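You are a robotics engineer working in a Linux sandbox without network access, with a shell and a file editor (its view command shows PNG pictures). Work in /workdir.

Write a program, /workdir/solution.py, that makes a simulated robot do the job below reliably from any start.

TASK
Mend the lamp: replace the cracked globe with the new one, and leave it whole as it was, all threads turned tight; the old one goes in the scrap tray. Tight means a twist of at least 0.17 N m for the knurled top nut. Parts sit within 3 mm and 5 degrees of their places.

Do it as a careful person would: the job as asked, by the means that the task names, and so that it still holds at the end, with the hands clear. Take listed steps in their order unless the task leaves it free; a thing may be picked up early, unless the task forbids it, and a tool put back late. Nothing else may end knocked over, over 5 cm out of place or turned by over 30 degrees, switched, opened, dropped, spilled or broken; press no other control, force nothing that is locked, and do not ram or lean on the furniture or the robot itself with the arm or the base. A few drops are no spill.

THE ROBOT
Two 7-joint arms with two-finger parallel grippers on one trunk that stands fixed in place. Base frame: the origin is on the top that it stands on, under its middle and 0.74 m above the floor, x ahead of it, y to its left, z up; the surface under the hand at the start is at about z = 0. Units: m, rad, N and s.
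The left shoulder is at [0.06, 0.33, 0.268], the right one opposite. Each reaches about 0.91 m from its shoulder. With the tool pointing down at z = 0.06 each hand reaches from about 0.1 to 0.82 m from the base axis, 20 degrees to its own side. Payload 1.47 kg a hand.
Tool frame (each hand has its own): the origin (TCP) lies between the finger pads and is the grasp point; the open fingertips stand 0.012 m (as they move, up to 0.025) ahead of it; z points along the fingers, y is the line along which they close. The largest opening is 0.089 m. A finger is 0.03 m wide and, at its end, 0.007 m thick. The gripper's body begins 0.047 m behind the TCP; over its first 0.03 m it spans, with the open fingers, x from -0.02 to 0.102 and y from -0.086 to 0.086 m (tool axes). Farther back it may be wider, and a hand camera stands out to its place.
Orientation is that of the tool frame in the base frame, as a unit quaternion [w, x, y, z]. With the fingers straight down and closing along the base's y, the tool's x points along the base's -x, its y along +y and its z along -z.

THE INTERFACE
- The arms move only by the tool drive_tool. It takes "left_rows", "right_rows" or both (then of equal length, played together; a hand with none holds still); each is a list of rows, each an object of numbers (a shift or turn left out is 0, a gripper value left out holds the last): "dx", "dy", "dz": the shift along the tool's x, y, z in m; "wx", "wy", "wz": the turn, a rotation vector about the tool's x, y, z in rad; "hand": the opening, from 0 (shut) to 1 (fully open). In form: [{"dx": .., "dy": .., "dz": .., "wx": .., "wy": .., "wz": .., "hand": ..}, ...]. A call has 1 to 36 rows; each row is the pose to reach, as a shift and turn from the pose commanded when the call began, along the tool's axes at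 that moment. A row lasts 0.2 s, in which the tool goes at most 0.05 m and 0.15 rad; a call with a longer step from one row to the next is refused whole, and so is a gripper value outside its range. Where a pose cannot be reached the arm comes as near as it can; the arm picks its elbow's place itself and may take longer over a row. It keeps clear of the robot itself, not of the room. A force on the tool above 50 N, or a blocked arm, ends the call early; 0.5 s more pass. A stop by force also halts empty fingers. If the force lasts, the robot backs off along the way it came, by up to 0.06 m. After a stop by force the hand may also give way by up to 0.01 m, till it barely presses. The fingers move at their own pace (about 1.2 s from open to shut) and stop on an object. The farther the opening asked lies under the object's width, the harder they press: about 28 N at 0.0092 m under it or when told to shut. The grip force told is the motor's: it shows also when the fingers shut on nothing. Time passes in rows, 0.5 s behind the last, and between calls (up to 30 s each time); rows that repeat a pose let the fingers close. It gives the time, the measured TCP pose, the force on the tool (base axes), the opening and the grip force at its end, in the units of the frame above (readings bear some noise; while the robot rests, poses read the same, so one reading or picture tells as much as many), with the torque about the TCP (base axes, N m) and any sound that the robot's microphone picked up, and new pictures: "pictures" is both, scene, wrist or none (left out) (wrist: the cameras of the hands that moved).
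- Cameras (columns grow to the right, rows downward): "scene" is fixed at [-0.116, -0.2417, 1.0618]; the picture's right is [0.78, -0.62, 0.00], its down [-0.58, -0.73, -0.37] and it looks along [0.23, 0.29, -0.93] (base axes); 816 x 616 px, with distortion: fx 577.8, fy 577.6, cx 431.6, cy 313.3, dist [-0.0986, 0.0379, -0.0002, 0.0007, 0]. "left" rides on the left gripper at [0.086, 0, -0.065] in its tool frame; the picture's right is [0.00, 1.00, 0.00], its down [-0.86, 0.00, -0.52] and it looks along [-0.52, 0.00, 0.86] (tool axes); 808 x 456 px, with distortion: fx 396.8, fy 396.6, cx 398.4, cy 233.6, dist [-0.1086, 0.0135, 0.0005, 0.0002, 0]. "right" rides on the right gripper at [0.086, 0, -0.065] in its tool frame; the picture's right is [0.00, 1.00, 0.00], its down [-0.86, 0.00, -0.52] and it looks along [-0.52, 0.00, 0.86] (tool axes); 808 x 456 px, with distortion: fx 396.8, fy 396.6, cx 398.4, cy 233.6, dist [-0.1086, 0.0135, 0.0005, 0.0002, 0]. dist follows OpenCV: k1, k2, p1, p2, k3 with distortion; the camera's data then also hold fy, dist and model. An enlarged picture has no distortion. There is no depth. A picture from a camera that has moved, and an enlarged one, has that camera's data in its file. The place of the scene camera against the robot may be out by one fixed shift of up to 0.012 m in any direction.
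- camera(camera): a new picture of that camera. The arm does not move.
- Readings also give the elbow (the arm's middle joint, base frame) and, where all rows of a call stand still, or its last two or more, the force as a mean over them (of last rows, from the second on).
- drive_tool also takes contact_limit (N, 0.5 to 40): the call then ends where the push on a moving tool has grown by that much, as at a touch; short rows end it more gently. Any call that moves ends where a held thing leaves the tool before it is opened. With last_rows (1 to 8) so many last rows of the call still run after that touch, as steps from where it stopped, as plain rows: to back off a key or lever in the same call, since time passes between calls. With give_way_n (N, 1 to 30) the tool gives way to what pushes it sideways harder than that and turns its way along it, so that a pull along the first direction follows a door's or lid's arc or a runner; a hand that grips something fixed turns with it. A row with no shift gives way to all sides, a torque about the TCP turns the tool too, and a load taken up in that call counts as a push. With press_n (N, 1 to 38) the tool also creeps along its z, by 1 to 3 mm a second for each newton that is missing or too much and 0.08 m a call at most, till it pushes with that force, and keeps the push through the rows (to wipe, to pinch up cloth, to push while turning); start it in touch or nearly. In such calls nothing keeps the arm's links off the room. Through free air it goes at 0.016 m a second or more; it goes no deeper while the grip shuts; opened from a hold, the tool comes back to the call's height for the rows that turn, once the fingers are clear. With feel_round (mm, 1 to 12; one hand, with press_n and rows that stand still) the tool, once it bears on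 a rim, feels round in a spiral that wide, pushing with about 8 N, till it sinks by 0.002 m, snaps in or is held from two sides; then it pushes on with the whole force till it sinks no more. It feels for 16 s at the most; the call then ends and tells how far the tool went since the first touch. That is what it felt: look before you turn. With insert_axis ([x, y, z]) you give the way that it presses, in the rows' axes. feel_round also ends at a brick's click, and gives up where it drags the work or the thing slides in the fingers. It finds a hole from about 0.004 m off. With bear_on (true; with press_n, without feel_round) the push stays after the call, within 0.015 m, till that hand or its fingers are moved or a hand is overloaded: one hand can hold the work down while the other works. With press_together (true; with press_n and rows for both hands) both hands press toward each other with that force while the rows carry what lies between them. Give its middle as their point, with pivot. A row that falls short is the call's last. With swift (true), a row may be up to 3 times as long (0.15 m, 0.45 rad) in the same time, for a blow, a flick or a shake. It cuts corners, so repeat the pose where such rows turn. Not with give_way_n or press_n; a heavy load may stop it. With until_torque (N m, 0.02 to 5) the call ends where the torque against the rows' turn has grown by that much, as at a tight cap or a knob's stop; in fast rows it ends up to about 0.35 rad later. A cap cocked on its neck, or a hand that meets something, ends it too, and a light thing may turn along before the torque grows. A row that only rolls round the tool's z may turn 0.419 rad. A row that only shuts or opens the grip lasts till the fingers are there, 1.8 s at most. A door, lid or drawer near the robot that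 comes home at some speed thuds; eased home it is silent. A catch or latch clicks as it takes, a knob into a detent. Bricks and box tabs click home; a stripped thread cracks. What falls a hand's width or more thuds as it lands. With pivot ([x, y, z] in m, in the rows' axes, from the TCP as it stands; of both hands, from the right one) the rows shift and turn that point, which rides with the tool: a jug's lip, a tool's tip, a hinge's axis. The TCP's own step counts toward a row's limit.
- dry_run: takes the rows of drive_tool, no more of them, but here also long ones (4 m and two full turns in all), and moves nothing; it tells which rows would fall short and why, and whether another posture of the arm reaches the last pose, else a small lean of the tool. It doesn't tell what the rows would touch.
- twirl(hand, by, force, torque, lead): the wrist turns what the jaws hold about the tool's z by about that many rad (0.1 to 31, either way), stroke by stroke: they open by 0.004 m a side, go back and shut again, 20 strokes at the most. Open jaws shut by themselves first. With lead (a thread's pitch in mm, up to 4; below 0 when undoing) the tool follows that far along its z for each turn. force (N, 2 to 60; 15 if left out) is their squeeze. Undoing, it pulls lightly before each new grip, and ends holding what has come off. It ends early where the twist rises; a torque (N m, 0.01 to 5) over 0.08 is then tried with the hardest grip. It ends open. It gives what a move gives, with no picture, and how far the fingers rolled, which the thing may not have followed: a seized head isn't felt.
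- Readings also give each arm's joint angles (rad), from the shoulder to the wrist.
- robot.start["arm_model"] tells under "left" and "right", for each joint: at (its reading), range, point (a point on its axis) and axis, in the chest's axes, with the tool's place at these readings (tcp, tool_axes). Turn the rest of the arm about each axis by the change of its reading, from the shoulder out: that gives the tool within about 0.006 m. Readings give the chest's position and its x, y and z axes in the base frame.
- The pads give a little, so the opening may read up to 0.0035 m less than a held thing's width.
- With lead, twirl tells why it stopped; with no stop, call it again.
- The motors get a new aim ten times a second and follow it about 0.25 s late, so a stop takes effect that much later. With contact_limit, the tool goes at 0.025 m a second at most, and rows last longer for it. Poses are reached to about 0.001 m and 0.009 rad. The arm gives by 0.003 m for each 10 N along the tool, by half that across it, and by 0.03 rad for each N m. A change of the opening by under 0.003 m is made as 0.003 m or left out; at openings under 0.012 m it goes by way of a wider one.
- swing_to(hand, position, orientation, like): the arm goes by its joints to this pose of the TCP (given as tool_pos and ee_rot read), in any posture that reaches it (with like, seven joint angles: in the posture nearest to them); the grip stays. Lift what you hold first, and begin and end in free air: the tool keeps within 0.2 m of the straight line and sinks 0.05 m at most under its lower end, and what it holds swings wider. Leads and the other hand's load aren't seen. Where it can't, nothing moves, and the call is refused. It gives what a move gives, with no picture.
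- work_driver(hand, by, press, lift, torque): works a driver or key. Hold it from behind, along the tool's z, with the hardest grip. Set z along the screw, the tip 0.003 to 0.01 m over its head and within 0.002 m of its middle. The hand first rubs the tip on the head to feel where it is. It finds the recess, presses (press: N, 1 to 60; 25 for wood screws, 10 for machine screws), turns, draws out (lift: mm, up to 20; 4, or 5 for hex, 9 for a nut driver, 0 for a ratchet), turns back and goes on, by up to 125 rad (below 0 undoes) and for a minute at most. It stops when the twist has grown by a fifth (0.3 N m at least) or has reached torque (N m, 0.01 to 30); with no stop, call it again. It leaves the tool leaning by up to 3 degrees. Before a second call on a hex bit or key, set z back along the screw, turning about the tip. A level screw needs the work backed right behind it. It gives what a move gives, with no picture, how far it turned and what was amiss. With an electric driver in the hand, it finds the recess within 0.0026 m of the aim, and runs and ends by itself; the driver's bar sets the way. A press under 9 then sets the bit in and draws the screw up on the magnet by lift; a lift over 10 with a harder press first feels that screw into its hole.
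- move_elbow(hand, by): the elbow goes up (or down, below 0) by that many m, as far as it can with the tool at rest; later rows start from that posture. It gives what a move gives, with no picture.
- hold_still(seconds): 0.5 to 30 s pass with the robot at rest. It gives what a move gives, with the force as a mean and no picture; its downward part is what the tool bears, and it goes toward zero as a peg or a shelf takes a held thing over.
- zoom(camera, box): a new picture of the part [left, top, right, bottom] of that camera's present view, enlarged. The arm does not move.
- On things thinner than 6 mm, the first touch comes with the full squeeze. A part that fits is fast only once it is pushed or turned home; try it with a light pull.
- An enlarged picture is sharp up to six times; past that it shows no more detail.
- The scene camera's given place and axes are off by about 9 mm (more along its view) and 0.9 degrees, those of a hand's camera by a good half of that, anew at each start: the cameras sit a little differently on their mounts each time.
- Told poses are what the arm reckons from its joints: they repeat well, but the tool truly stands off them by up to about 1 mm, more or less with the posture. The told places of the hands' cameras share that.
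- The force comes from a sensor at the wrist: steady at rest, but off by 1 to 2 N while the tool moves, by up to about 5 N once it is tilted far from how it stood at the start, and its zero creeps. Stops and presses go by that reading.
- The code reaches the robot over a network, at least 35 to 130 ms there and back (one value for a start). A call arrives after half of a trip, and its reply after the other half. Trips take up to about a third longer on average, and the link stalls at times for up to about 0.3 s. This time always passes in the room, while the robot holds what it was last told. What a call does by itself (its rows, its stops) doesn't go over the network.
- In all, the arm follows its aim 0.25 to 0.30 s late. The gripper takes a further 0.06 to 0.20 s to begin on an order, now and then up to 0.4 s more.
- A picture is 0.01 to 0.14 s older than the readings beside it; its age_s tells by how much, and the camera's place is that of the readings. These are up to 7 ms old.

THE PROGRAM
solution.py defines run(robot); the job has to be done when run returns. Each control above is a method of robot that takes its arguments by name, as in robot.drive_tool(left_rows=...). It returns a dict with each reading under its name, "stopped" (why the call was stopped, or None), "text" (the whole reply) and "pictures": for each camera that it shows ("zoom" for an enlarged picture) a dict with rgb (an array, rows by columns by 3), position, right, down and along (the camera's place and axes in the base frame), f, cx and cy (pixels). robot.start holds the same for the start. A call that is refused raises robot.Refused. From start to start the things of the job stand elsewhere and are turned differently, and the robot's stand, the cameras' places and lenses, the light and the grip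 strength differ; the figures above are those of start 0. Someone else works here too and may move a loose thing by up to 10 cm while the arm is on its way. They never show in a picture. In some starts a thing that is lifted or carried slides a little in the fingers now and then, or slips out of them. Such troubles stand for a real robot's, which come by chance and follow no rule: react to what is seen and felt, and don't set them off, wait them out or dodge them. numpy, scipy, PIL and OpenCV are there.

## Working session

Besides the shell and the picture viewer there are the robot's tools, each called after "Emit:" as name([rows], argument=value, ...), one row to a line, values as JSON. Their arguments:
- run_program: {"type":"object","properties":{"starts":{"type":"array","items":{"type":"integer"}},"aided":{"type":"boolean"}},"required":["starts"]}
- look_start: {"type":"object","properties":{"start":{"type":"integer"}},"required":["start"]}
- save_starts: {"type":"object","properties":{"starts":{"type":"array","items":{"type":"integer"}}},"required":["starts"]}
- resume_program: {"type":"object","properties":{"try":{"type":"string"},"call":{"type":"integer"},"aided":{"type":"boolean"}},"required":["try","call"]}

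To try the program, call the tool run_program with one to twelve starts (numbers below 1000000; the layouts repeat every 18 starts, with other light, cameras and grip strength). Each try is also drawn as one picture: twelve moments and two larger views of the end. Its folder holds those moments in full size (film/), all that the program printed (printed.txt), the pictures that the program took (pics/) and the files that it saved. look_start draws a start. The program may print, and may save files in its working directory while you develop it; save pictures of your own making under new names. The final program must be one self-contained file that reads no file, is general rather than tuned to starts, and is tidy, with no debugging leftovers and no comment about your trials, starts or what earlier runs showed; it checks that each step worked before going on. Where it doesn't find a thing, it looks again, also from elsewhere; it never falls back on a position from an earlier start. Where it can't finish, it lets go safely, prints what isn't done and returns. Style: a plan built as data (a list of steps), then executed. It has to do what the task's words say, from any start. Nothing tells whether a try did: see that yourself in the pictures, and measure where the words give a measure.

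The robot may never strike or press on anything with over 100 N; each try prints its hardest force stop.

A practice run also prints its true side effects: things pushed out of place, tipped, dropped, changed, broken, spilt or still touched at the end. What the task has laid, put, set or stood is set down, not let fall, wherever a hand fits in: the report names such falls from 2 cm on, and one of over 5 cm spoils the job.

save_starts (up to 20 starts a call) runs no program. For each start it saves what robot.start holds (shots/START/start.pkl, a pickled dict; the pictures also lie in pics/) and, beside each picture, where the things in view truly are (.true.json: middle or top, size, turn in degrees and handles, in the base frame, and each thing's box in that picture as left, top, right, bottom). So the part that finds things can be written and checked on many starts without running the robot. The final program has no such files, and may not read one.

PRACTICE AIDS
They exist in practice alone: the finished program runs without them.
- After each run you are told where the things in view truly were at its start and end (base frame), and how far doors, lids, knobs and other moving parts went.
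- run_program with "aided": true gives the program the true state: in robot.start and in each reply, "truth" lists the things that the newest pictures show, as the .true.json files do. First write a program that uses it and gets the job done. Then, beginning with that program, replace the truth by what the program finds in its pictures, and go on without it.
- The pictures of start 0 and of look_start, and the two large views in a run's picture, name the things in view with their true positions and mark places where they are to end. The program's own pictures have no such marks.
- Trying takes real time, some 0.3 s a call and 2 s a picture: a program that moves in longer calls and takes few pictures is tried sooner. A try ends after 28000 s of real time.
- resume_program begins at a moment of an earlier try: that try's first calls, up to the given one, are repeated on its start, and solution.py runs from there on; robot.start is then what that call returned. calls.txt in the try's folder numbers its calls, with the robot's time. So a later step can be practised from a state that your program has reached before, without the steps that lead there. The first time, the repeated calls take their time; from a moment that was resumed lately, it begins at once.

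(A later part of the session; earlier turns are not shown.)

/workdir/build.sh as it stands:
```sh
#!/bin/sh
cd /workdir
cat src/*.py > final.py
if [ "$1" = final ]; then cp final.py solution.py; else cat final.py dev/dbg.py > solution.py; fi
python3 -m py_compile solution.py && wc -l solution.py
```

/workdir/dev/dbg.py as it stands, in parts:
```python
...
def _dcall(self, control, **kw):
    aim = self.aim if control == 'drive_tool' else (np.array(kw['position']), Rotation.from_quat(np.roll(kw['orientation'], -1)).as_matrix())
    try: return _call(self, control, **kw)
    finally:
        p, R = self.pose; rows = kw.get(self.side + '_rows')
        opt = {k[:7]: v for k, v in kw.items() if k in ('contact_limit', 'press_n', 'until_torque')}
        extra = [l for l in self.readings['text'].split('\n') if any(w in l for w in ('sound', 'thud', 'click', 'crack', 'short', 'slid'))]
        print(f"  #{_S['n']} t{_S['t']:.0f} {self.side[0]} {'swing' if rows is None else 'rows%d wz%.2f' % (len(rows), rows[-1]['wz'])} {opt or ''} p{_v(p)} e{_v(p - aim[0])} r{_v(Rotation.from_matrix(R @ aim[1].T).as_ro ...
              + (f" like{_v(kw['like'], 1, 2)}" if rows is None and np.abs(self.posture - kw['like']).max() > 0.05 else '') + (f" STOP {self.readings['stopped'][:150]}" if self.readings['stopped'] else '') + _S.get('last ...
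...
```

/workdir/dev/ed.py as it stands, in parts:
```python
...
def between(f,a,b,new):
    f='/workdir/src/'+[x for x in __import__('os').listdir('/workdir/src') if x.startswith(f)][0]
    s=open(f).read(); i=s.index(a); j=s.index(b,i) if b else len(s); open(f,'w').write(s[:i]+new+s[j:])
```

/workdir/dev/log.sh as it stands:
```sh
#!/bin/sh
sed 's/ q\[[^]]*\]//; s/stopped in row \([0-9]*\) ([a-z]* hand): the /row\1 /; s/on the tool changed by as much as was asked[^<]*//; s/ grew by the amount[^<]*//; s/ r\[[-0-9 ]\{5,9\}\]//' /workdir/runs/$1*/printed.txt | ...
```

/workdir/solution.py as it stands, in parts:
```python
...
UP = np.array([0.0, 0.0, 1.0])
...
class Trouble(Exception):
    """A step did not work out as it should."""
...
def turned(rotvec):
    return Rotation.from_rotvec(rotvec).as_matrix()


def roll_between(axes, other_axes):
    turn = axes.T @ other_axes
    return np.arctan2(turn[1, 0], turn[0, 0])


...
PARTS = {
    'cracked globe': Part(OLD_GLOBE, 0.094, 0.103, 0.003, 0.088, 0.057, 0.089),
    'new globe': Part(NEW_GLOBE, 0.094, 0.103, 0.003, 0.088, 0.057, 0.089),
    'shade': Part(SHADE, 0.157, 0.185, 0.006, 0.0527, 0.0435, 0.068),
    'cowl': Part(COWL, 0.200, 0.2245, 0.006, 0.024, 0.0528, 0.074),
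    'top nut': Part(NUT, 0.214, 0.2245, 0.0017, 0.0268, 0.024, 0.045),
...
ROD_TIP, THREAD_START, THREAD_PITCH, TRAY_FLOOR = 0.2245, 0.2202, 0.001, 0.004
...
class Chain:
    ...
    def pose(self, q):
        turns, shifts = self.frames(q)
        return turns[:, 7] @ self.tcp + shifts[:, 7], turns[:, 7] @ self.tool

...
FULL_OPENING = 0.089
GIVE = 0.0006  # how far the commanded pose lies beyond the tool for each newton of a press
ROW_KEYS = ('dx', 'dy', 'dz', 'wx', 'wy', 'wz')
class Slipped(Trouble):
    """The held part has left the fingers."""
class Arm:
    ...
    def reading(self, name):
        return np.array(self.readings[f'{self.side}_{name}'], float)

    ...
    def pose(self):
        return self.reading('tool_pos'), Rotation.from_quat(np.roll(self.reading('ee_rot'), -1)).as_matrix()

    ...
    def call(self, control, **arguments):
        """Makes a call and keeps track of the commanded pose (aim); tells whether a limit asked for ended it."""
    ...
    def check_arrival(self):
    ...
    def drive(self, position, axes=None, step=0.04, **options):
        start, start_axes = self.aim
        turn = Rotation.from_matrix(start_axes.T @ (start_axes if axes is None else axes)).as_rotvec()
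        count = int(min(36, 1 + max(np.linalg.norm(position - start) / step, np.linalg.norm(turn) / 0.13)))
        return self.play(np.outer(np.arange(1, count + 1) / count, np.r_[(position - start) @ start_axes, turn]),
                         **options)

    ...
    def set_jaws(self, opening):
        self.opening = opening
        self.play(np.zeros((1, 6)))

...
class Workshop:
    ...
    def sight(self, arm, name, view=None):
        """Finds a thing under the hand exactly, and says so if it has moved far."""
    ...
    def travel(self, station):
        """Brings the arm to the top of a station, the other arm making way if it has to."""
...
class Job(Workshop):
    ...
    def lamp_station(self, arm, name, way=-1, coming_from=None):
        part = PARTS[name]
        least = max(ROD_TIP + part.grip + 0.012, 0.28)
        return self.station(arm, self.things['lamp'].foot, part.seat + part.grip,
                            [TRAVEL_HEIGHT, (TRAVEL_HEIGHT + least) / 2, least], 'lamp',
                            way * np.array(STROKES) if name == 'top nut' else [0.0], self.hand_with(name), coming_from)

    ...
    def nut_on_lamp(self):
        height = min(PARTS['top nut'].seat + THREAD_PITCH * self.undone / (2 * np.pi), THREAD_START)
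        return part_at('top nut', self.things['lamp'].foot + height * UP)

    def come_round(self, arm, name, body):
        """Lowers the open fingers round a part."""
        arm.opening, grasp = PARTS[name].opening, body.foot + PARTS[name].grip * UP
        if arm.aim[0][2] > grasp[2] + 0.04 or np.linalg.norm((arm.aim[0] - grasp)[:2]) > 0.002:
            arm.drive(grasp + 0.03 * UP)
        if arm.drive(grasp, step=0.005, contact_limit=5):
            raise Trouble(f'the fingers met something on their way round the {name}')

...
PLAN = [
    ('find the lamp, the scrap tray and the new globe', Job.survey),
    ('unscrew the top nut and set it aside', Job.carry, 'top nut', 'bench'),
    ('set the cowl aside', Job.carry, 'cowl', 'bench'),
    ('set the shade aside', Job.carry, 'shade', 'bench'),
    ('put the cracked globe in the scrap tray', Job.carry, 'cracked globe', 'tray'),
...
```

```bash
cd /workdir && cat src/c_vision.py src/d_search.py; cat dev/ed.py dev/lib.py; ls runs | tail -20
```

```text
# ---------------------------------------------------------------- pictures

def colour_maps(rgb):
    """For each colour of the job, how surely each pixel has it (0 to 1), judged against the bench's wood."""
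    red, green, blue = np.log(cv2.GaussianBlur(rgb, (0, 0), 0.8) + 4).transpose(2, 0, 1)
    a, b = red - green, blue - green
    wood = np.array([0.125, -0.17, np.log(110)])
    for spread in (0.09, 0.06, 0.06):
        near = (np.hypot(a - wood[0], b - wood[1]) < spread) & (green > np.log(55))
        if near.mean() > 0.02:
            wood = np.array([np.median(x[near]) for x in (a, b, green)])
    a, b, light = a - wood[0], b - wood[1], green - wood[2]
    cool, tint = 0.8 * b - 0.6 * a, 0.8 * a + 0.6 * b
    tint = cv2.GaussianBlur(tint.astype(np.float32), (0, 0), 0.8)
    grey = ramp(abs(tint + 0.01), 0.08, 0.04)
    maps = {
        WOOD: ramp(cool - 0.08 * light, 0.11, 0.07) * ramp(cool, -0.30, -0.20) * ramp(abs(tint), 0.06, 0.035),
        GREEN: ramp(tint, -0.10, -0.18) * ramp(cool, 0.10, 0.18),
        BRASS: ramp(tint, -0.03, -0.055) * ramp(abs(tint + 0.03 - 0.43 * cool), 0.10, 0.06) * ramp(cool, 0.05, 0.0),
        SLATE: grey * ramp(cool, 0.14, 0.20) * ramp(light, -1.9, -1.5) * ramp(light, 0.25, 0.05),
        GLASS: ramp(abs(tint + 0.2 * cool), 0.032, 0.016) * ramp(cool, 0.06, 0.11) * ramp(light, 0.06, 0.16),
        AMBER: ramp(cool, -0.04, -0.12) * ramp(light, -0.1, -0.3) * ramp(tint, 0.08, 0.04),
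        BLUE: grey * ramp(cool, 0.22, 0.27) * ramp(cool, 0.46, 0.40),
        RED: ramp(tint, 0.12, 0.2),
        STEEL: grey * ramp(cool, 0.08, 0.14) * ramp(light, -0.2, 0.1),
    }
    return {colour: share.astype(np.float32) for colour, share in maps.items()}


class View:
    """A picture freed of distortion, with the camera's place and a mask of where the room shows in it."""

    def __init__(self, picture, mount=None):
        rgb = np.asarray(picture['rgb'], np.float32)
        lens = np.array([[picture['f'], 0, picture['cx']], [0, picture.get('fy', picture['f']), picture['cy']],
                         [0, 0, 1.0]])
        self.size = (rgb.shape[1] + 60, rgb.shape[0] + 30)
        self.f, self.centre = picture['f'], np.array([picture['cx'] + 30, picture['cy'] + 15])
        plain = np.array([[self.f, 0, self.centre[0]], [0, self.f, self.centre[1]], [0, 0, 1.0]])
        dist = np.array(picture.get('dist', [0] * 5), float)
        source = cv2.initUndistortRectifyMap(lens, dist, None, plain, self.size, cv2.CV_32FC1)
        self.rgb = np.maximum(cv2.remap(rgb, *source, cv2.INTER_CUBIC), 0)
        inside = cv2.remap(np.ones(rgb.shape[:2], np.uint8), *source, cv2.INTER_NEAREST)
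        self.clear, self.roomy = cv2.erode(inside, np.ones((5, 5), np.uint8)), np.ones_like(inside)
        self.colours = colour_maps(self.rgb)
        self.tones = np.sqrt(self.rgb + 4)
        self.told_eye = np.array(picture['position'], float)
        told_axes = np.array([picture[key] for key in ('right', 'down', 'along')], float).T
        self.told_axes = Rotation.from_matrix(told_axes).as_matrix()
        self.remount(mount)

    def remount(self, mount):
        """Corrects the told place by a shift and a turn in the camera's axes, if these are known."""
        self.doubt, mount = (0.02, np.zeros(6)) if mount is None else (0.004, mount)
        self.eye = self.told_eye + self.told_axes @ mount[:3]
        self.axes = self.told_axes @ turned(mount[3:])

    def depth(self, points):
        return (points - self.eye) @ self.axes[:, 2]

    def pixels(self, points):
        local = (points - self.eye) @ self.axes
        return self.centre + self.f * local[..., :2] / np.maximum(local[..., 2:], 0.01)

    def place(self, pixels, height):
        """Where the rays through these pixels come to that height."""
        flat = (np.asarray(pixels, float) - self.centre) / self.f
        way = np.concatenate([flat, np.ones(flat.shape[:-1] + (1,))], -1) @ self.axes.T
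        return self.eye + way * (height - self.eye[2]) / np.minimum(way[..., 2:], -1e-3)

    def sample(self, image, pixels):
        flat = np.clip(pixels, -9, 3000).astype(np.float32).reshape(-1, pixels.shape[-2], 2)
        return cv2.remap(image, flat, None, cv2.INTER_LINEAR).reshape(pixels.shape[:-1] + image.shape[2:])

    def fill(self, image, points, value, corner=0, zoom=1):
        pixels = (np.clip(self.pixels(points), -9000, 9000) - corner) * zoom
        cv2.fillConvexPoly(image, cv2.convexHull(np.round(pixels * 8).astype(np.int32)), int(value), shift=3)

    def cover_balls(self, centres, radii, within=np.inf):
        """Marks where the robot shows; only what is nearer than within hides the things looked for."""
        for centre, radius, depth in zip(centres, radii, self.depth(centres)):
            if depth > radius:
                outline = centre + radius * CIRCLE @ frame_of(unit(centre - self.eye))[:, :2].T
                self.fill(self.clear if depth < within else self.roomy, outline, 0)

    def cover_body(self, body):
        for _, points in body.patches():
            self.fill(self.clear, body.middle + 1.1 * (points - body.middle), 0)

    def cover_fingers(self, tcp, axes, width, margin):
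        tip, inner = fingertip(width) + margin, width / 2 - margin / 2
        finger = [(inner, tip), (inner + 0.009 + margin, tip), (inner + 0.015 + margin, tip - 0.016),
                  (inner + 0.024 + margin, tip - 0.05), (inner, tip - 0.05)]
        lever = [(inner + 0.004, tip - 0.042), (inner + 0.026 + margin, tip - 0.034), (0.086, -0.05), (0.012, -0.05)]
        for side, corners in itertools.product((-1, 1), (finger, lever)):
            points = [(x * (0.015 + margin), side * y, z) for x in (-1, 1) for y, z in corners]
            self.fill(self.clear, tcp + np.array(points) @ axes.T, 0)


def edge_offsets(view, body, others, reach):
    """Follows the body's lines in the view: their points, normals in the picture, offsets there, and weights."""
    points, tangents, outward, colours = body.edges(view.eye)
    pixels = view.pixels(points)
    keep = view.sample(view.clear, pixels[None])[0] > 0
    for other in [body] + others:
        keep[keep] = ~other.hides(points[keep], view.eye)
    points, pixels, colours = points[keep], pixels[keep], colours[keep]
    if len(points) == 0:
        return points, pixels, np.zeros(0), np.zeros(0)
    along = unit(view.pixels(points + 1e-4 * tangents[keep]) - pixels + 1e-9)
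    normal = along[:, ::-1] * [1, -1]
    normal *= np.sign(np.sum(normal * (view.pixels(points + 0.01 * outward[keep]) - pixels), 1, keepdims=True) + 1e-9)
    step = max(0.5, reach / 12)
    run = np.arange(-20, 21) * step
    grid = pixels[:, None, None] + normal[:, None, None] * run[:, None, None] \
        + along[:, None, None] * np.array([-1.5, 0, 1.5])[:, None]
    if reach > 3:
        share = np.zeros(grid.shape[:2])
        for colour in set(colours):
            share[colours == colour] = view.sample(view.colours[colour], grid[colours == colour]).mean(2)
        strength = ndimage.correlate1d(share, np.r_[np.ones(6), 0, -np.ones(6)] / 6, axis=1)
    else:
        tones = view.sample(view.tones, grid).mean(2)
        slope = ndimage.gaussian_filter1d(tones, 1.5, axis=1, order=1) / step
        hue = slope - slope.mean(2, keepdims=True)
        strength = np.sqrt(np.sum(slope ** 2 + 8 * hue ** 2, 2)) / 1.5
    usable = ndimage.minimum_filter1d(view.sample(view.clear, grid).min(2), 5, axis=1)
    best = 1 + np.argmax((strength * usable * np.exp(-0.5 * (run / reach) ** 2))[:, 1:-1], 1)
    low, top, high = (strength[np.arange(len(best)), best + k] for k in (-1, 0, 1))
    offset = run[best] + step * np.clip((high - low) / (2 * np.maximum(2 * top - low - high, 1e-6)), -1, 1)
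    return points, normal, offset, ramp(top, 0.15, 0.6) * usable[np.arange(len(best)), best]


def fit(views, body, slack, others=(), reaches=(8, 5, 2.5, 2, 1.5), mount=None, axes=np.eye(3)):
    """Fits a body's lines to the views; slack says how far it may shift along and turn about the axes.
    With a mount, that is fitted too. Returns the body, the mount and the share of its lines that were found."""
    prior = np.r_[np.maximum(slack, 1e-6), np.array([0.007] * 3 + [0.008] * 3) * (1e-5 if mount is None else 1),
                  np.full(3 * len(views), 0.0004 if len(views) > 1 else 1e-6)]
    state = np.zeros(len(prior))
    if mount is not None:
        state[6:12] = mount
    for reach in reaches:
        rows, offsets, weights = [], [], []
        for k, view in enumerate(views):
            if mount is not None:
                view.remount(state[6:12])
            posed = body.moved(axes @ (state[:3] + state[12 + 3 * k:15 + 3 * k]), axes @ state[3:6])
            points, normal, offset, weight = edge_offsets(view, posed, list(others), reach)
            local = (points - view.eye) @ view.axes
            pull = view.f / local[:, 2:] * np.c_[normal, -np.sum(normal * local[:, :2], 1) / local[:, 2]]
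            row = np.zeros((len(points), len(prior)))
            row[:, :3] = row[:, 12 + 3 * k:15 + 3 * k] = pull @ view.axes.T @ axes
            row[:, 3:6] = np.cross((points - posed.middle) @ axes, row[:, :3])
            row[:, 6:9], row[:, 9:12] = -pull, np.cross(pull, local)
            rows.append(row), offsets.append(offset), weights.append(weight)
        rows, offsets, weights = (np.concatenate(x) for x in (rows, offsets, weights))
        change = np.zeros(len(prior))
        for scale in np.array([1.0, 0.6, 0.4, 0.3, 0.3]) * reach:
            trust = weights / (1 + ((offsets - rows @ change) / scale) ** 2) ** 2 / (1.5 + scale) ** 2
            change = np.linalg.solve(rows.T * trust @ rows + np.diag(prior ** -2.0),
                                     rows.T * trust @ offsets - state / prior ** 2)
        state += change
    found = np.sum((weights > 0.3) & (abs(offsets - rows @ change) < 1.0)) / max(len(offsets), 25)
    return body.moved(axes @ state[:3], axes @ state[3:6]), state[6:12], found

def likeness(view, body, shifts):
    """How well the body, shifted by each of these, matches the view's colours, and how much of it would show."""
    depth, middle, pixels = view.depth(body.middle), view.pixels(body.middle), view.pixels(body.middle + shifts)
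    if depth < body.height / 2 + 0.03:
        return np.zeros((2, len(shifts)))
    span = view.f * body.radius / depth
    left, top, right, bottom = np.clip(np.r_[pixels.min(0) - span, pixels.max(0) + span], 0, 2000).astype(int)
    if view.colours[body.colour][top:bottom, left:right].sum() < 0.25 * span ** 2:
        return np.zeros(len(shifts)), view.sample(view.clear, pixels[None])[0]
    places, patches = pixels - middle, list(body.patches())
    pixels = np.clip(view.pixels(np.vstack([points for _, points in patches])), -500, 1400)
    low, high = pixels.min(0), pixels.max(0) + 1
    zoom = min(1.0, 36 / min(high - low))
    corner, pad = low - 7 / zoom, np.ceil(abs(places).max(0) * zoom).astype(int) + 1
    size = np.ceil((high - low) * zoom).astype(int) + 15
    drawing = np.full(size[::-1], -1, np.int16)
    for colour, points in patches:
        view.fill(drawing, points, colour, corner, zoom)
    if body.hollow:
        ends = np.zeros((2,) + drawing.shape, np.uint8)
        for end, ring in zip(ends, body.mouths()):
            view.fill(end, ring, 1, corner, zoom)
        drawing[ends.all(0)] = -1
    window = np.array([[zoom, 0, pad[0] - corner[0] * zoom], [0, zoom, pad[1] - corner[1] * zoom]])

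    def cut(image):
        return cv2.warpAffine(image, window, tuple(size + 2 * pad))

    def total(image, mask):
        return view.sample(cv2.matchTemplate(image, mask.astype(np.float32), cv2.TM_CCORR), (places * zoom + pad)[None])[0]

    clear, score, weight, shown = cut(view.clear).astype(np.float32), 0, 1e-6, 0
    for colour in set(np.unique(drawing)) - {-1}:
        within = (drawing == colour).astype(np.uint8)
        band = cv2.dilate(within, cv2.getStructuringElement(cv2.MORPH_ELLIPSE, (11, 11))) - within
        has, area = cut(view.colours[colour]) * clear, np.maximum(total(clear, within), 0)
        contrast = total(has, within) / (area + 1) - total(has, band) / (total(clear, band) + 1)
        score, weight, shown = score + contrast * np.sqrt(area), weight + np.sqrt(area), shown + area
    return score / weight, shown / np.sum(drawing >= 0)


def search(views, bodies, reach):
    """Slides each body over the bench, as far as reach; returns the best matches as (score, body), best first."""
    step = 0.003 if reach < 0.2 else 0.006
    count = int(np.ceil(reach / 0.06 - 0.5)) * 2 + 1
    cells = int(0.06 / step)
    run = (np.arange(cells) - (cells - 1) / 2) * step
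    shifts = np.array([(x, y, 0) for x in run for y in run])
    found = []
    for body in bodies:
        total, weight = np.zeros((2, count * cells, count * cells))
        for view in views:
            score, shown = np.zeros((2,) + total.shape)
            for i, j in itertools.product(range(count), repeat=2):
                tile = np.s_[i * cells:(i + 1) * cells, j * cells:(j + 1) * cells]
                there = body.moved(np.array([i - count // 2, j - count // 2, 0]) * 0.06)
                score[tile], shown[tile] = (x.reshape(cells, cells) for x in likeness(view, there, shifts))
            score *= shown
            if len(views) > 1:
                score = 0.1 * score + 0.9 * ndimage.maximum_filter(score, 1 + 2 * int(view.doubt / step))
            total, weight = total + score, weight + shown
        score = total / (0.8 * weight + 0.2 * np.maximum(weight, 1.5))
        peaks = np.argwhere((score == ndimage.maximum_filter(score, int(0.05 / step))) & (score > 0.1))
        found += [(score[i, j], body.moved(np.r_[(np.array([i, j]) - (len(score) - 1) / 2) * step, 0]))
                  for i, j in peaks]
    return sorted(found, key=lambda match: -match[0])

def sub(f,a,b,n=1):
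    f='/workdir/src/'+[x for x in __import__('os').listdir('/workdir/src') if x.startswith(f)][0]
    s=open(f).read(); assert s.count(a)>=1,(f,a); open(f,'w').write(s.replace(a,b,n))
def between(f,a,b,new):
    f='/workdir/src/'+[x for x in __import__('os').listdir('/workdir/src') if x.startswith(f)][0]
    s=open(f).read(); i=s.index(a); j=s.index(b,i) if b else len(s); open(f,'w').write(s[:i]+new+s[j:])
import sys,glob,json,os
exec(open('/workdir/final.py').read()); exec(open('/workdir/dev/dbg.py').read().split("_call = Arm.call")[0])
import types
_mod = sys.modules['lampdev'] = types.ModuleType('lampdev')
for _c in (Job, Arm, Chain, Body, Tray, View, Room): _c.__module__ = 'lampdev'; setattr(_mod, _c.__name__, _c)
_solids = [TANK, GALLERY, ROD, NEW_GLOBE, OLD_GLOBE, SHADE, COWL, NUT]
def state(f):
    class U(pickle.Unpickler):
        def persistent_load(s, i): return None if i == 'robot' else _solids[i]
    return U(open(glob.glob(f)[0],'rb')).load()[0]
def view(run,n,mount='saved'):
    d=pickle.load(open(glob.glob(f'/workdir/runs/{run}*/view_{n:03d}.pkl')[0],'rb')); v=View(d['picture'],d['mount'] if isinstance(mount,str) else mount)
    for k in ('clear','roomy'): setattr(v,k,np.unpackbits(d[k])[:v.clear.size].reshape(v.clear.shape))
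    v.d=d; v.number=n
    if d['camera']!='scene':
        v.pose,v.width,v.q,v.load,h=d['arms'][d['camera']]
        v.held=v.load and part_at(v.load,v.pose[0]+v.pose[1]@h[0],v.pose[1]@h[1])
    if 'lamp' in d['things']: v.lamp=lamp_with(d['stack'],d['things']['lamp'][0])
    return v
def draw(v,bodies=(),others=(),S=1,box=None):
    im=cv2.resize(np.clip(v.rgb,0,255).astype(np.uint8)[:,:,::-1],None,fx=S,fy=S,interpolation=cv2.INTER_CUBIC)
    cv2.drawContours(im,cv2.findContours(cv2.resize(v.clear,None,fx=S,fy=S,interpolation=0),cv2.RETR_LIST,1)[0],-1,(255,128,0),1)
    for b in bodies:
        p,n,o,w=edge_offsets(v,b,[x for x in others if x is not b],1.5)
        for u,oo,ww in zip(v.pixels(p),o,w):
            cv2.circle(im,tuple(np.round(((u+.5)*S-.5)*8).astype(int)),8,(0,255,0) if abs(oo)<0.7 and ww>.3 else (0,0,255),-1,shift=3)
    im=im if box is None else im[box[1]*S:box[3]*S,box[0]*S:box[2]*S].copy()
    cv2.putText(im,str(v.number),(5,20),0,.7,(255,255,255),2); return im
def sheet(ims,cols,out='/workdir/dev/m.png'):
    H=max(i.shape[0] for i in ims); W=max(i.shape[1] for i in ims); S=np.zeros(((len(ims)+cols-1)//cols*H,cols*W,3),np.uint8)
    for k,i in enumerate(ims): S[k//cols*H:k//cols*H+i.shape[0],k%cols*W:k%cols*W+i.shape[1]]=i
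    cv2.imwrite(out,S)
def topview(job,S=5):
    room=job.room; h=((room.clutter<0)*GRID[...,2]).max(2)
    im=np.zeros(h.shape+(3,),np.uint8); im[room.bare>0]=(40,90,130); im[h>0]=np.stack([h[h>0]*600+60]*3,-1); im[abs(room.trust-.02)<.008]=(0,200,200)
    im=cv2.resize(im,None,fx=S,fy=S,interpolation=0)
    P=lambda p: tuple(int(x) for x in ((np.array(p)[:2]-GRID[0,0,0,:2])/CELL*S+S/2)[::-1])
    for b in job.things.values(): cv2.circle(im,P(b.foot),int(b.radius/CELL*S),(0,255,0),1)
    for b in ([.06,.33],[.06,-.33],[0,0]): cv2.circle(im,P(b),int(.057/CELL*S),(255,0,0),1)
    return im[15*S:110*S,20*S:140*S]
002_start1
003_start2
004_start2
005_start2
006_start2
007_start2
008_start2
009_start2
010_start2
011_start2
013_start2
014_start2
015_start0
015_start2
016_start2
017_start2
```

```bash
cd /workdir && cat src/e_chain.py src/g_route.py; dev/log.sh 017 230 | tail -70
```

```text
# ---------------------------------------------------------------- the arm's build

def balls(a, b, radius):
    """Balls (x, y, z, radius) that fill a capsule."""
    count = int(np.ceil(np.linalg.norm(np.subtract(b, a)) / max(0.9 * radius, 0.012))) + 1
    return np.c_[np.linspace(a, b, count), np.full(count, radius)]


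# Capsules of the right arm with all joints at zero, from its base: (link, end, end, radius). The left is its mirror.
LINKS = [(0, (0, 0, .03), (0, 0, .16), .057), (1, (0, 0, .21), (0, 0, .268), .052),
         (2, (0, .078, .268), (0, .078, .38), .05), (2, (0, .03, .385), (0, 0, .45), .05),
         (3, (.015, 0, .5), (.052, 0, .56), .048), (4, (.052, -.058, .56), (-.025, -.058, .645), .045),
         (4, (-.025, 0, .65), (-.025, 0, .77), .043), (5, (-.025, -.03, .8), (-.025, -.06, .84), .035),
         (5, (-.025, -.055, .87), (-.025, -.055, .905), .038), (6, (-.025, 0, .903), (-.06, 0, .903), .044),
         (6, (-.101, 0, .89), (-.101, 0, .99), .043)]
# The gripper's body, knuckles, side box and camera, in the tool frame.
GRIPPER = np.vstack([balls((0, -.022, -.115), (0, .022, -.115), .036), balls((0, -.028, -.08), (0, .028, -.08), .03),
                     balls((0, -.066, -.06), (0, .066, -.06), .021), balls((-.04, 0, -.12), (-.04, 0, -.095), .023),
                     balls((.055, 0, -.087), (.088, 0, -.072), .019)])
MAST = np.vstack([balls((0, 0, .02), (0, 0, .06), .047), balls((.04, 0, .1), (-.08, 0, .1), .032),
                  balls((0, 0, .13), (-.115, 0, .55), .024), balls((-.12, 0, .58), (-.16, 0, .78), .035),
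                  balls((-.14, -.03, .85), (-.14, .03, .85), .06)])


def finger_balls(width):
    tip = fingertip(width)
    return np.array([(x, side * (width / 2 + out), tip - back, radius) for side in (-1, 1) for x in (-0.008, 0.008)
                     for out, back, radius in ((0.004, 0.008, 0.008), (0.007, 0.024, 0.01), (0.012, 0.043, 0.014))])


def body_balls(body):
    """Balls that about fill a small body."""
    radius = min(0.45 * body.radius, body.height / 2)
    heights = np.linspace(radius, body.height - radius, 3)
    centres = body.rings([body.radius - 0.8 * radius] * 3, heights)[:, ::3].reshape(-1, 3)
    return np.c_[centres, np.full(len(centres), radius)]


class Chain:
    """One arm's kinematics, for many postures at a time."""

    def __init__(self, start, side):
        model = start['arm_model'][side]
        chest, origin = np.array(start['chest axes'], float).T, np.array(start['chest position'], float)
        self.at, self.limits = np.array(model['at'], float), np.array(model['range'], float).T
        self.points, self.axes = np.array(model['point']) @ chest.T + origin, unit(np.array(model['axis']) @ chest.T)
        self.tcp, self.tool = chest @ model['tcp'] + origin, chest @ np.array(model['tool_axes']).T
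        self.base, self.sense = self.points[0] * [1, 1, 0], np.sign(self.axes[0, 2])
        self.skews = np.cross(np.eye(3), self.axes[:, None])
        turns, shifts = self.frames(np.zeros((1, 7)))
        parts = [(link, balls(a, b, radius)) for link, a, b, radius in LINKS]
        self.link = np.concatenate([[link] * len(part) for link, part in parts])
        self.balls = np.vstack([part for _, part in parts])
        placed = self.balls[:, :3] * [1, self.sense, 1] + self.base - shifts[0, self.link]
        self.balls[:, :3] = np.einsum('bji,bj->bi', turns[0, self.link], placed)

    def frames(self, q):
        """Turn and shift of each link from where it stood in the model."""
        angle = (q - self.at)[..., None, None]
        own = np.eye(3) + np.sin(angle) * self.skews + (1 - np.cos(angle)) * (self.skews @ self.skews)
        turns, shifts = [np.tile(np.eye(3), (len(q), 1, 1))], [np.zeros((len(q), 3))]
        for i, point in enumerate(self.points):
            turns.append(turns[-1] @ own[:, i])
            shifts.append(shifts[-1] + (turns[-2] - turns[-1]) @ point)
        return np.stack(turns, 1), np.stack(shifts, 1)

    def pose(self, q):
        turns, shifts = self.frames(q)
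        return turns[:, 7] @ self.tcp + shifts[:, 7], turns[:, 7] @ self.tool

    def bulk(self, q, extra):
        """Centres and radii of the balls of the arm, the gripper and the extra ones (tool frame), and their links."""
        turns, shifts = self.frames(q)
        hand = np.vstack([GRIPPER, extra])
        points = np.vstack([self.balls[:, :3], self.tcp + hand[:, :3] @ self.tool.T])
        link = np.r_[self.link, [7] * len(hand)]
        return np.einsum('nbij,bj->nbi', turns[:, link], points) + shifts[:, link], np.r_[self.balls[:, 3], hand[:, 3]], link

    def motion(self, q):
        """The tool's place and axes, and how each joint shifts and turns it (turns weighed by 0.3 m)."""
        turns, shifts = self.frames(q)
        tcp, tool = turns[:, 7] @ self.tcp + shifts[:, 7], turns[:, 7] @ self.tool
        spins = np.einsum('njab,jb->nja', turns[:, :7], self.axes)
        levers = tcp[:, None] - np.einsum('njab,jb->nja', turns[:, :7], self.points) - shifts[:, :7]
        return tcp, tool, np.concatenate([np.cross(spins, levers), 0.3 * spins], 2)

    def solve(self, q, position, axes, rounds=5, any_roll=False):
        """Moves the postures to a tool pose by the least joint motion; returns them and which have got there."""
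        for _ in range(rounds + 1):
            tcp, tool, rates = self.motion(q)
            if any_roll:
                twist = np.cross(tool[..., 2], axes[..., 2])
            else:
                twist = Rotation.from_matrix(axes @ tool.transpose(0, 2, 1)).as_rotvec()
            miss = np.c_[position - tcp, 0.3 * twist]
            step = (rates @ np.linalg.solve(rates.transpose(0, 2, 1) @ rates + 1e-4 * np.eye(6), miss[..., None]))[..., 0]
            q = np.clip(q + step / np.maximum(1, abs(step).max(1, keepdims=True) / 0.5), *self.limits)
        return q, (np.linalg.norm(miss, axis=1) < 5e-4) & (np.sum(tool[..., 2] * axes[..., 2], -1) > 0.9)

# ---------------------------------------------------------------- planning (costs are in seconds)

BLOCKED = 1000.0


def strain(gap, margin=0.05):
    return 20 * np.maximum(1 - gap / margin, 0) ** 2


def duration(a, b):
    move = abs(a - b)
    return move.max(-1) + 0.4 * move[..., :6].sum(-1)


def ball_gap(centres, radii, others, other_radii):
    """The least gap between two sets of balls, for each posture."""
    square = np.sum(centres ** 2, -1)[..., None] + np.sum(others ** 2, -1)[..., None, :] \
        - 2 * centres @ np.swapaxes(others, -1, -2)
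    return (np.sqrt(np.maximum(square, 0)) - radii[:, None] - other_radii).min((-1, -2))


class Planner:
    """Finds postures and routes for one arm with what it holds (extra: balls in the tool frame)."""

    def __init__(self, chain, extra, room, things, robot_balls, shunned=()):
        self.chain, self.extra, self.room, self.things = chain, extra, room, things
        self.robot_balls, self.shunned = robot_balls, np.reshape(shunned, (-1, 7))

    def crowding(self, q, target=None):
        """What it costs to be in these postures. With a target, the hand may touch that thing and the bench."""
        centres, radii, link = self.chain.bulk(q, self.extra)
        moving, wary = link >= 2, (link >= 2) & ((link < 7) | (target is None))
        gaps = [ball_gap(centres[:, moving], radii[moving], self.robot_balls[:, :3], self.robot_balls[:, 3]),
                (centres[:, wary, 2] - radii[wary]).min(1)]
        for outer, inner in ((link == 7, link <= 3), ((link == 5) | (link == 6), link <= 2)):
            gaps.append(ball_gap(centres[:, outer], radii[outer], centres[:, inner], radii[inner]))
        for name, thing in self.things.items():
            which = wary if name == target else moving
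            x, y, z = np.moveaxis(centres[:, which], -1, 0)
            for at_x, at_y, radius, bottom, top in thing.drums():
                aside = np.maximum(np.hypot(x - at_x, y - at_y) - radius, 0)
                gaps.append((np.hypot(aside, z - np.clip(z, bottom, top)) - radii[which]).min(1))
        gap = np.min(gaps, 0)
        clutter, ground = ((x - radii[moving]).min(1) for x in self.room.gaps(centres[:, moving]))
        return BLOCKED * (gap < 0.004) + strain(gap) + strain(clutter) + 0.5 * strain(ground, 0.03)

    def awkwardness(self, q):
        """The cost of working near joint limits, near full stretch, or as in a posture that has failed."""
        spare = np.minimum(q - self.chain.limits[0], self.chain.limits[1] - q).min(1)
        agility = np.linalg.svd(self.chain.motion(q)[2], compute_uv=False)[:, -1]
        failed = np.sum(abs(q[:, None] - self.shunned).max(2) < 0.35, 1)
        return strain(spare, 0.45) + strain(agility, 0.11) + 30 * failed

    def glide(self, q, position, roll=0.0, target=None):
        """Follows a straight move of the tool, with a roll, from these postures: its cost and the postures on the way."""
        start, axes = self.chain.pose(q)
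        count = int(np.ceil(max(np.linalg.norm(position - start, axis=1).max() / 0.06, abs(roll) / 0.5, 1)))
        steps, lost = [q], np.zeros(len(q), bool)
        for share in np.arange(1, count + 1) / count:
            q, reached = self.chain.solve(q, start + share * (position - start), axes @ turned(share * roll * UP))
            steps.append(q)
            lost |= ~reached
        cost = np.max([self.crowding(step, target) + self.awkwardness(step) for step in steps], 0)
        return cost + BLOCKED * lost, np.stack(steps, 1)

    def stations(self, place, low, high, target=None, roll=0.0):
        """Ways to work up and down over a place, with a roll at the low end.
        Returns their costs and their postures (station, step, joint), which run from the top down."""
        chain, bottom = self.chain, np.r_[place[:2], low]
        seeds = np.random.default_rng(0).uniform(*(0.7 * chain.limits + 0.3 * chain.limits.mean(0)), (160, 7))
        seeds[:, 0] = chain.sense * np.arctan2(*(bottom - chain.base)[1::-1])
        seeds[:60, 1:6] = [-0.3, 0, 2, 0, 1.3] + 0.5 * seeds[:60, 1:6] * [0, 1, 0, 0, 0]
        q, reached = chain.solve(seeds, bottom, DOWNWARD, rounds=30, any_roll=True)
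        if not reached.any():
            return np.array([10 * BLOCKED]), chain.at[None, None]
        q = q[reached] * ([1] * 6 + [0])
        q = q[np.sort(np.unique(np.round(q / 0.3), axis=0, return_index=True)[1])]
        middles = np.arange(-6, 7) * 0.4 * (1 - abs(roll) / 5.5)
        q = (q[:, None] + np.outer(middles, np.eye(7)[6])).reshape(-1, 7)
        cost = self.crowding(q, target) + self.awkwardness(q) + 2 * abs(q[:, [2, 4]]).sum(1)
        q = q[np.argsort(cost)[:130]]
        if roll:
            q = self.glide(q, bottom, -roll / 2, target)[1][:, -1]
        cost, column = self.glide(q, np.r_[place[:2], high], 0.0, target)
        rolling, sweep = self.glide(q, bottom, roll, target)
        return np.maximum(cost, rolling) + 0.5 * abs(q[:, [2, 4]]).sum(1), np.concatenate([column[:, ::-1], sweep], 1)

    def leg_costs(self, starts, goals):
        counts = np.ceil(duration(starts, goals) / 0.16).astype(int) + 1
        q = np.vstack([np.linspace(a, b, n + 2)[1:-1] for a, b, n in zip(starts, goals, counts)])
        cost = np.concatenate([self.crowding(chunk) for chunk in np.array_split(q, len(q) // 500 + 1)])
        return np.array([leg.max() + 0.1 * leg.sum() for leg in np.split(cost, np.cumsum(counts)[:-1])]) \
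            + duration(starts, goals) + 1

    def route(self, start, goal):
        """The cheapest way found from one posture to another, as its cost and the postures to go by."""
        best = self.leg_costs(start[None], goal[None])[0], [start, goal]
        fair = duration(start, goal) + 4 + 2 * self.crowding(np.array([start, goal])).max()
        for spread in (0.3, 0.7):
            if best[0] < fair + 20 * (spread > 0.5):
                break
            chance = np.random.default_rng(len(self.shunned))
            vias = start + np.outer(np.linspace(0, 1, 120), goal - start) + spread * chance.normal(size=(120, 7))
            places = self.chain.pose(vias)[0]
            places[:, 2] = np.clip(places[:, 2], 0.4, 0.55)
            vias[::2] = self.chain.solve(vias[::2], places[::2], DOWNWARD, any_roll=True)[0]
            vias = np.clip(vias, self.chain.limits[0] + 0.15, self.chain.limits[1] - 0.15)
            detour = self.crowding(vias) + 0.5 * self.awkwardness(vias) + duration(start, vias) + duration(vias, goal)
            nodes = np.vstack([start, vias[np.argsort(detour)[:int(12 + 20 * spread)]], goal])
            costs, pairs = np.zeros((len(nodes), len(nodes))), np.triu_indices(len(nodes), 1)
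            costs[pairs] = self.leg_costs(nodes[pairs[0]], nodes[pairs[1]])
            total, before = dijkstra(costs, directed=False, indices=len(nodes) - 1, return_predecessors=True)
            order = [0]
            while before[order[-1]] >= 0:
                order.append(before[order[-1]])
            if total[0] < best[0]:
                best = total[0], list(nodes[order])
        return best
 travel right cost 3.9 roll 4.0
  #165 t341 r swing  p[439.1 -197.7 339.7] e[0.3 0.1 -0.3] w45.2 F[-0.5 0.4 -0.6] T0.00
  #166 camera {'camera': 'right'}
    fit lamp v[31] foot[439.1 -197.8 -0.0] d[0.3 -0.0 -0.0] tilt[-0 -0] found 0.83
  #167 t343 r rows2 wz0.00  p[438.6 -197.7 276.9] e[-0.5 0.1 0.5] w45.2 F[-0.3 0.6 -0.5] T0.00
  #168 t344 r rows6 wz-0.00 {'contact': 5} p[439.1 -197.7 246.0] e[0.0 0.1 -0.4] w45.2 F[-0.5 0.4 -0.7] T0.00
  #169 t346 r rows3 wz0.00  p[439.1 -197.8 245.9] e[0.0 0.0 -0.5] w36.0 F[-0.5 0.4 -0.5] T0.00
  #170 camera {'camera': 'right'}
    fit lamp v[32] foot[439.1 -198.0 -0.0] d[-0.0 -0.2 0.0] tilt[-0 -0] found 0.72
  #171 t347 r rows1 wz-0.00  p[439.1 -197.8 245.9] e[0.0 0.2 -0.5] w36.0 F[-0.4 0.5 -0.6] T0.00
  #172 t349 r rows1 wz0.00  p[438.9 -197.8 245.9] e[-0.2 0.2 -0.5] w24.1 F[-1.3 0.4 -0.5] T-0.01
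--- pieces, no press
  #173 t350 r rows2 wz0.50  p[438.3 -197.9 245.8] e[-0.8 0.1 -0.5] w24.1 F[-2.5 1.3 0.2] T0.03
  #174 t351 r rows2 wz0.50  p[438.8 -197.8 246.0] e[-0.3 0.2 -0.2] w24.1 F[-2.7 1.7 -0.6] T0.02
  #175 t352 r rows2 wz0.50  p[439.0 -197.9 245.8] e[-0.1 0.1 -0.3] w24.1 F[-2.3 2.5 -0.4] T0.02 <nut [441 -198 229] y-25 t0>
  #176 t353 r rows2 wz0.50  p[439.1 -198.0 245.7] e[0.0 0.0 -0.3] w23.1 F[-0.1 2.6 -0.7] T0.02 <cowl [440 -199 207] y88 t0>
  #177 t354 r rows2 wz0.50  p[439.8 -198.3 245.9] e[0.7 -0.3 -0.1] w23.1 F[0.6 2.6 -0.8] T-0.01 <new [441 -198 134] y-1 t0> <shade [441 -199 179] y159 t0>
  #178 t355 r rows2 wz0.50  p[439.5 -197.8 245.8] e[0.4 0.2 -0.1] w23.1 F[1.5 1.6 -0.7] T-0.01
  #179 t356 r rows2 wz0.50  p[439.7 -198.1 245.8] e[0.6 -0.1 -0.0] w23.1 F[1.9 1.6 -1.0] T-0.01
  #180 t357 r rows2 wz0.50  p[440.1 -198.2 245.6] e[1.0 -0.2 -0.1] w23.1 F[2.2 0.9 -0.8] T0.01
  #181 t360 r rows13 wz-4.00  p[438.8 -198.1 245.3] e[-0.3 -0.1 -0.4] w35.6 F[0.2 0.4 -0.3] T-0.01 <shade [442 -197 179] y158 t0> <cowl [442 -198 207] y87 t0>
  #182 camera {'camera': 'right'}
    fit lamp v[33] foot[441.5 -198.0 -0.0] d[2.4 0.1 0.0] tilt[0 -0] found 0.71
  #183 t362 r rows3 wz0.00  p[441.2 -198.5 245.0] e[-0.3 -0.5 -0.7] w35.6 F[-0.5 0.2 -0.8] T0.00
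  #184 t363 r rows1 wz0.00  p[441.2 -198.5 244.9] e[-0.3 -0.5 -0.8] w23.7 F[-0.9 0.3 -0.5] T-0.02
--- plain
  #185 t367 r rows14 wz4.00  p[441.8 -198.2 244.7] e[0.3 -0.2 -0.4] w23.1 F[1.3 -1.1 -0.6] T0.00 <shade [443 -199 179] y155 t0> <tank [442 -199 113] y133 t0>
  #186 t370 r rows13 wz-4.00  p[441.5 -197.7 244.9] e[0.0 0.3 -0.2] w35.6 F[-0.3 0.4 -0.6] T0.00 <cowl [443 -200 207] y84 t0> <nut [442 -200 228] y-27 t0>
  #187 camera {'camera': 'right'}
    fit lamp v[34] foot[442.6 -200.5 -0.0] d[1.1 -2.5 0.0] tilt[-0 -0] found 0.70
  #188 t372 r rows3 wz-0.00  p[442.6 -200.5 244.5] e[0.0 -0.0 -0.6] w35.6 F[-0.5 0.3 -1.0] T0.00
  #189 t373 r rows1 wz0.00  p[442.2 -200.8 244.4] e[-0.4 -0.3 -0.7] w23.1 F[-2.7 -0.3 -0.7] T-0.01 <new [443 -199 134] y-4 t0>
  #190 t377 r rows14 wz4.00  p[442.9 -201.5 244.6] e[0.3 -1.0 0.1] w23.1 F[1.1 -0.9 -0.8] T0.00 <new [443 -203 135] y-11 t0> <shade [443 -203 179] y149 t0> <cowl [443 -203 208] y77 t0> <nut [442 -203 228] y108 t0> <tank [443 -203 
  #191 t380 r rows13 wz-4.00  p[442.5 -200.9 244.4] e[-0.1 -0.4 -0.1] w35.6 F[-0.5 0.2 -1.0] T0.00
  #192 camera {'camera': 'right'}
    fit lamp v[35] foot[444.0 -204.9 0.0] d[1.4 -4.4 0.0] tilt[0 -0] found 0.73
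  #193 t382 r rows5 wz-0.00  p[443.6 -205.1 244.5] e[-0.4 -0.2 0.0] w35.6 F[-0.4 0.6 -0.8] T0.00
  #194 t383 r rows1 wz0.00  p[443.2 -205.3 244.4] e[-0.8 -0.4 -0.1] w23.7 F[-1.9 0.2 -0.7] T-0.02 <shade [445 -204 179] y149 t0>
--- give
  #195 t387 r rows14 wz4.00  p[443.0 -204.8 244.1] e[-1.0 0.1 0.3] w23.1 F[0.8 -1.8 -0.8] T0.00 <new [443 -207 135] y-17 t1> <shade [443 -206 179] y142 t1> <cowl [443 -207 208] y71 t1> <nut [442 -206 227] y-118 t1> <tank [442 -207
  #196 t390 r rows13 wz-4.00  p[442.7 -204.3 243.7] e[-1.3 0.6 -0.1] w35.6 F[-1.0 0.2 -0.9] T0.00 <shade [444 -208 179] y142 t0> <nut [443 -208 226] y-117 t0>
  #197 camera {'camera': 'right'}
    fit lamp v[36] foot[443.4 -208.8 0.0] d[-0.6 -4.0 0.0] tilt[-0 -0] found 0.70
  #198 t392 r rows5 wz-0.00  p[441.8 -207.8 243.8] e[-1.6 1.0 -0.0] w35.6 F[-0.5 0.5 -0.9] T0.00
  #199 t394 r rows1 wz0.00  p[442.7 -207.7 243.8] e[-0.7 1.1 -0.0] w23.7 F[-1.4 0.3 -0.6] T-0.02
  #200 t397 r rows14 wz4.00  p[442.8 -208.1 243.1] e[-0.6 0.7 -0.1] w23.1 F[-0.8 0.4 -0.6] T-0.01
  #201 t401 r rows13 wz-4.00  p[442.4 -208.1 243.0] e[-1.0 0.7 -0.2] w35.6 F[-0.7 0.5 -0.8] T0.00
  #202 camera {'camera': 'right'}
    fit lamp v[37] foot[443.1 -208.8 0.0] d[-0.3 -0.0 0.0] tilt[-0 -0] found 0.72
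  #203 t402 r rows1 wz-0.00  p[442.4 -208.0 243.0] e[-0.7 0.8 -0.2] w35.6 F[-0.5 0.3 -1.0] T0.00
  #204 t404 r rows1 wz0.00  p[442.7 -207.9 243.0] e[-0.4 0.9 -0.2] w23.7 F[1.2 0.8 -0.8] T-0.03
--- give1
  #205 t407 r rows14 wz4.00  p[442.6 -208.0 242.3] e[-0.5 0.8 -0.2] w23.1 F[-0.5 0.5 -0.9] T0.02
  #206 t411 r rows13 wz-4.00  p[442.5 -207.9 242.5] e[-0.6 0.9 -0.0] w35.6 F[-0.5 0.5 -1.0] T0.00
  #207 camera {'camera': 'right'}
    fit lamp v[38] foot[443.2 -209.0 0.0] d[0.0 -0.2 0.0] tilt[-0 -0] found 0.71
  #208 t412 r rows1 wz0.00  p[442.5 -208.0 242.4] e[-0.7 1.0 -0.1] w35.6 F[-0.5 0.5 -1.0] T0.00
  #209 t413 r rows1 wz0.00  p[442.7 -207.9 242.5] e[-0.5 1.1 -0.0] w23.1 F[0.7 0.7 -0.8] T-0.01
  #210 t417 r rows14 wz4.00  p[442.7 -207.9 241.8] e[-0.5 1.1 -0.1] w23.1 F[-0.4 0.6 -0.8] T-0.03
  #211 t420 r rows13 wz-4.00  p[442.2 -208.4 241.8] e[-1.0 0.6 -0.1] w35.6 F[-0.8 0.7 -0.7] T0.01
  #212 camera {'camera': 'right'}
    fit lamp v[39] foot[443.2 -209.1 0.0] d[0.0 -0.1 0.0] tilt[-0 -0] found 0.71
  #213 t422 r rows1 wz0.00  p[442.1 -208.4 241.8] e[-1.1 0.7 -0.1] w35.6 F[-0.7 0.6 -0.8] T0.00
  #214 t423 r rows1 wz0.00  p[442.6 -208.3 241.9] e[-0.6 0.8 -0.0] w23.1 F[1.5 0.8 -0.8] T-0.02
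==== step 10 take the hands clear at call 214
  #215 t425 r rows3 wz0.00  p[443.4 -207.3 341.6] e[0.2 1.8 1.6] w23.1 F[-0.6 0.5 -10.7] T0.00 <new [443 -207 233] y-17 t0> <shade [444 -207 278] y143 t0> <cowl [444 -207 306] y71 t0> <nut [443 -207 324] y-68 t0> <tank [443 -207 2
The lamp is mended.
real 183 cpu 4 sim 425.0 pics 40
```

```bash
cd /workdir && cat > /tmp/e.py <<'EOF'
exec(open('/workdir/dev/ed.py').read())
between('h', "    def call(self, control", "    def check_arrival", '''    def call(self, control, **arguments):
        """Makes a call and keeps track of the commanded pose (aim); tells whether a limit asked for ended it."""
        try:
            reply = getattr(self.robot, control)(**arguments)
        except self.robot.Refused as refusal:
            raise Trouble(f'the {self.side} arm refused a move: {refusal}')
        self.readings.update(reply)
        (position, axes), (wanted, wanted_axes), stopped = self.pose, self.aim, reply['stopped'] or ''
        if 'measured' in stopped or 'give_way_n' in arguments:
            self.aim = self.pose
        elif stopped or 'press_n' in arguments:
            depth = GIVE * max(self.reading('ft_force')[2], 0) * ('press_n' in arguments)
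            self.aim = np.r_[wanted[:2], position[2] - depth], wanted_axes @ turned(roll_between(wanted_axes, axes) * UP)
        if self.load and self.width < 0.6 * PARTS[self.load].width:
            raise Slipped(f'the {self.load} slipped out of the fingers')
        if stopped and 'asked' not in stopped:
            raise Trouble(f'the {self.side} arm was stopped: {stopped}')
        return bool(stopped)

    def play(self, moves, **options):
        """Plays rows of shifts and turns from the commanded pose."""
        rows = [dict(zip(ROW_KEYS, map(float, move)), hand=self.opening / FULL_OPENING) for move in moves]
        position, axes = self.aim
        self.aim = position + axes @ moves[-1][:3], axes @ turned(moves[-1][3:])
        return self.call('drive_tool', **{f'{self.side}_rows': rows}, **options)

''')
between('h', "    def drive(self", "    def set_jaws", '''    def drive(self, position, axes=None, step=0.04, **options):
        start, start_axes = self.aim
        turn = Rotation.from_matrix(start_axes.T @ (start_axes if axes is None else axes)).as_rotvec()
        count = int(min(36, 1 + max(np.linalg.norm(position - start) / step, np.linalg.norm(turn) / 0.13)))
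        stopped = self.play(np.outer(np.arange(1, count + 1) / count, np.r_[(position - start) @ start_axes, turn]),
                            **options)
        if not options:
            self.check_arrival()
        return stopped

    def rise_to(self, height, **options):
        return self.drive(np.r_[self.aim[0][:2], height], **options)

    def roll(self, angle, step=0.38, pauses=1, lead=0.0, **options):
        """Rolls about the tool's z after some rows at rest, and follows a thread of that lead."""
        count = int(np.clip(np.ceil(abs(angle) / step), 1, 36 - pauses))
        shares = np.r_[np.zeros(pauses), np.arange(1, count + 1) / count]
        return self.play(np.outer(shares * angle, [0, 0, lead / (2 * np.pi), 0, 0, 1]), **options)

    def bear(self, force, turn=0.0):
        """A small step that brings the force on the gripping tool toward the one given, with a roll."""
        shift = (self.reading('ft_force') - force) * GIVE * [0.6, 0.6, 1]
        self.play([np.r_[shift @ self.aim[1], 0, 0, turn]])

''')
EOF
python3 /tmp/e.py; cat > dev/exp1.py <<'EOF'

def _exp(job):
    station = min((job.lamp_station(arm, 'top nut', 1) for arm in job.arms), key=job.reluctance)
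    arm = station.arm
    print(arm.chain.limits)
    job.travel(station); job.sight(arm, 'lamp'); job.come_round(arm, 'top nut', job.nut_on_lamp())
    for k in range(14):
        start = arm.aim[1]; arm.opening = 0.0
        stopped = arm.roll(station.roll, step=0.3 if job.undone > station.roll + 5 else 0.12, lead=THREAD_PITCH, give_way_n=1, until_torque=0.07)
        rolled = (roll_between(start, arm.aim[1]) + 1) % (2 * np.pi) - 1
        job.undone -= rolled; print('rolled', rolled, job.undone, arm.reading('gripper_force'), arm.pose[1][:, 2])
        arm.opening = 0.034; arm.roll(-rolled)
        if stopped: break
    job.sight(arm, 'lamp')
    arm.rise_to(0.2425)
    zero, tz = arm.reading('ft_force'), arm.reading('ft_torque')[2]
    arm.opening = 0.0; arm.roll(0.0, give_way_n=1); home = arm.aim[0]
    for push in (0, 3, 6, 9, 11, 11): arm.bear(zero + push * UP)
    for k in range(14):
        arm.bear(zero + 11 * UP, 0.06); print('twist', arm.reading('ft_torque') - tz * UP)
        if arm.reading('ft_torque')[2] - tz > 0.24: break
    arm.drive(home, step=0.003); arm.set_jaws(0.045)
PLAN[9] = ('exp', _exp)
EOF
sed -i "s/if k in ('contact_limit', 'press_n', 'until_torque')/if k in ('contact_limit', 'press_n', 'until_torque', 'give_way_n')/" dev/dbg.py
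./build.sh; cat dev/exp1.py >> solution.py; cat dev/resume.txt
```

```text
1511 solution.py
/workdir/runs/015_start2/state_9_call164.pkl
```

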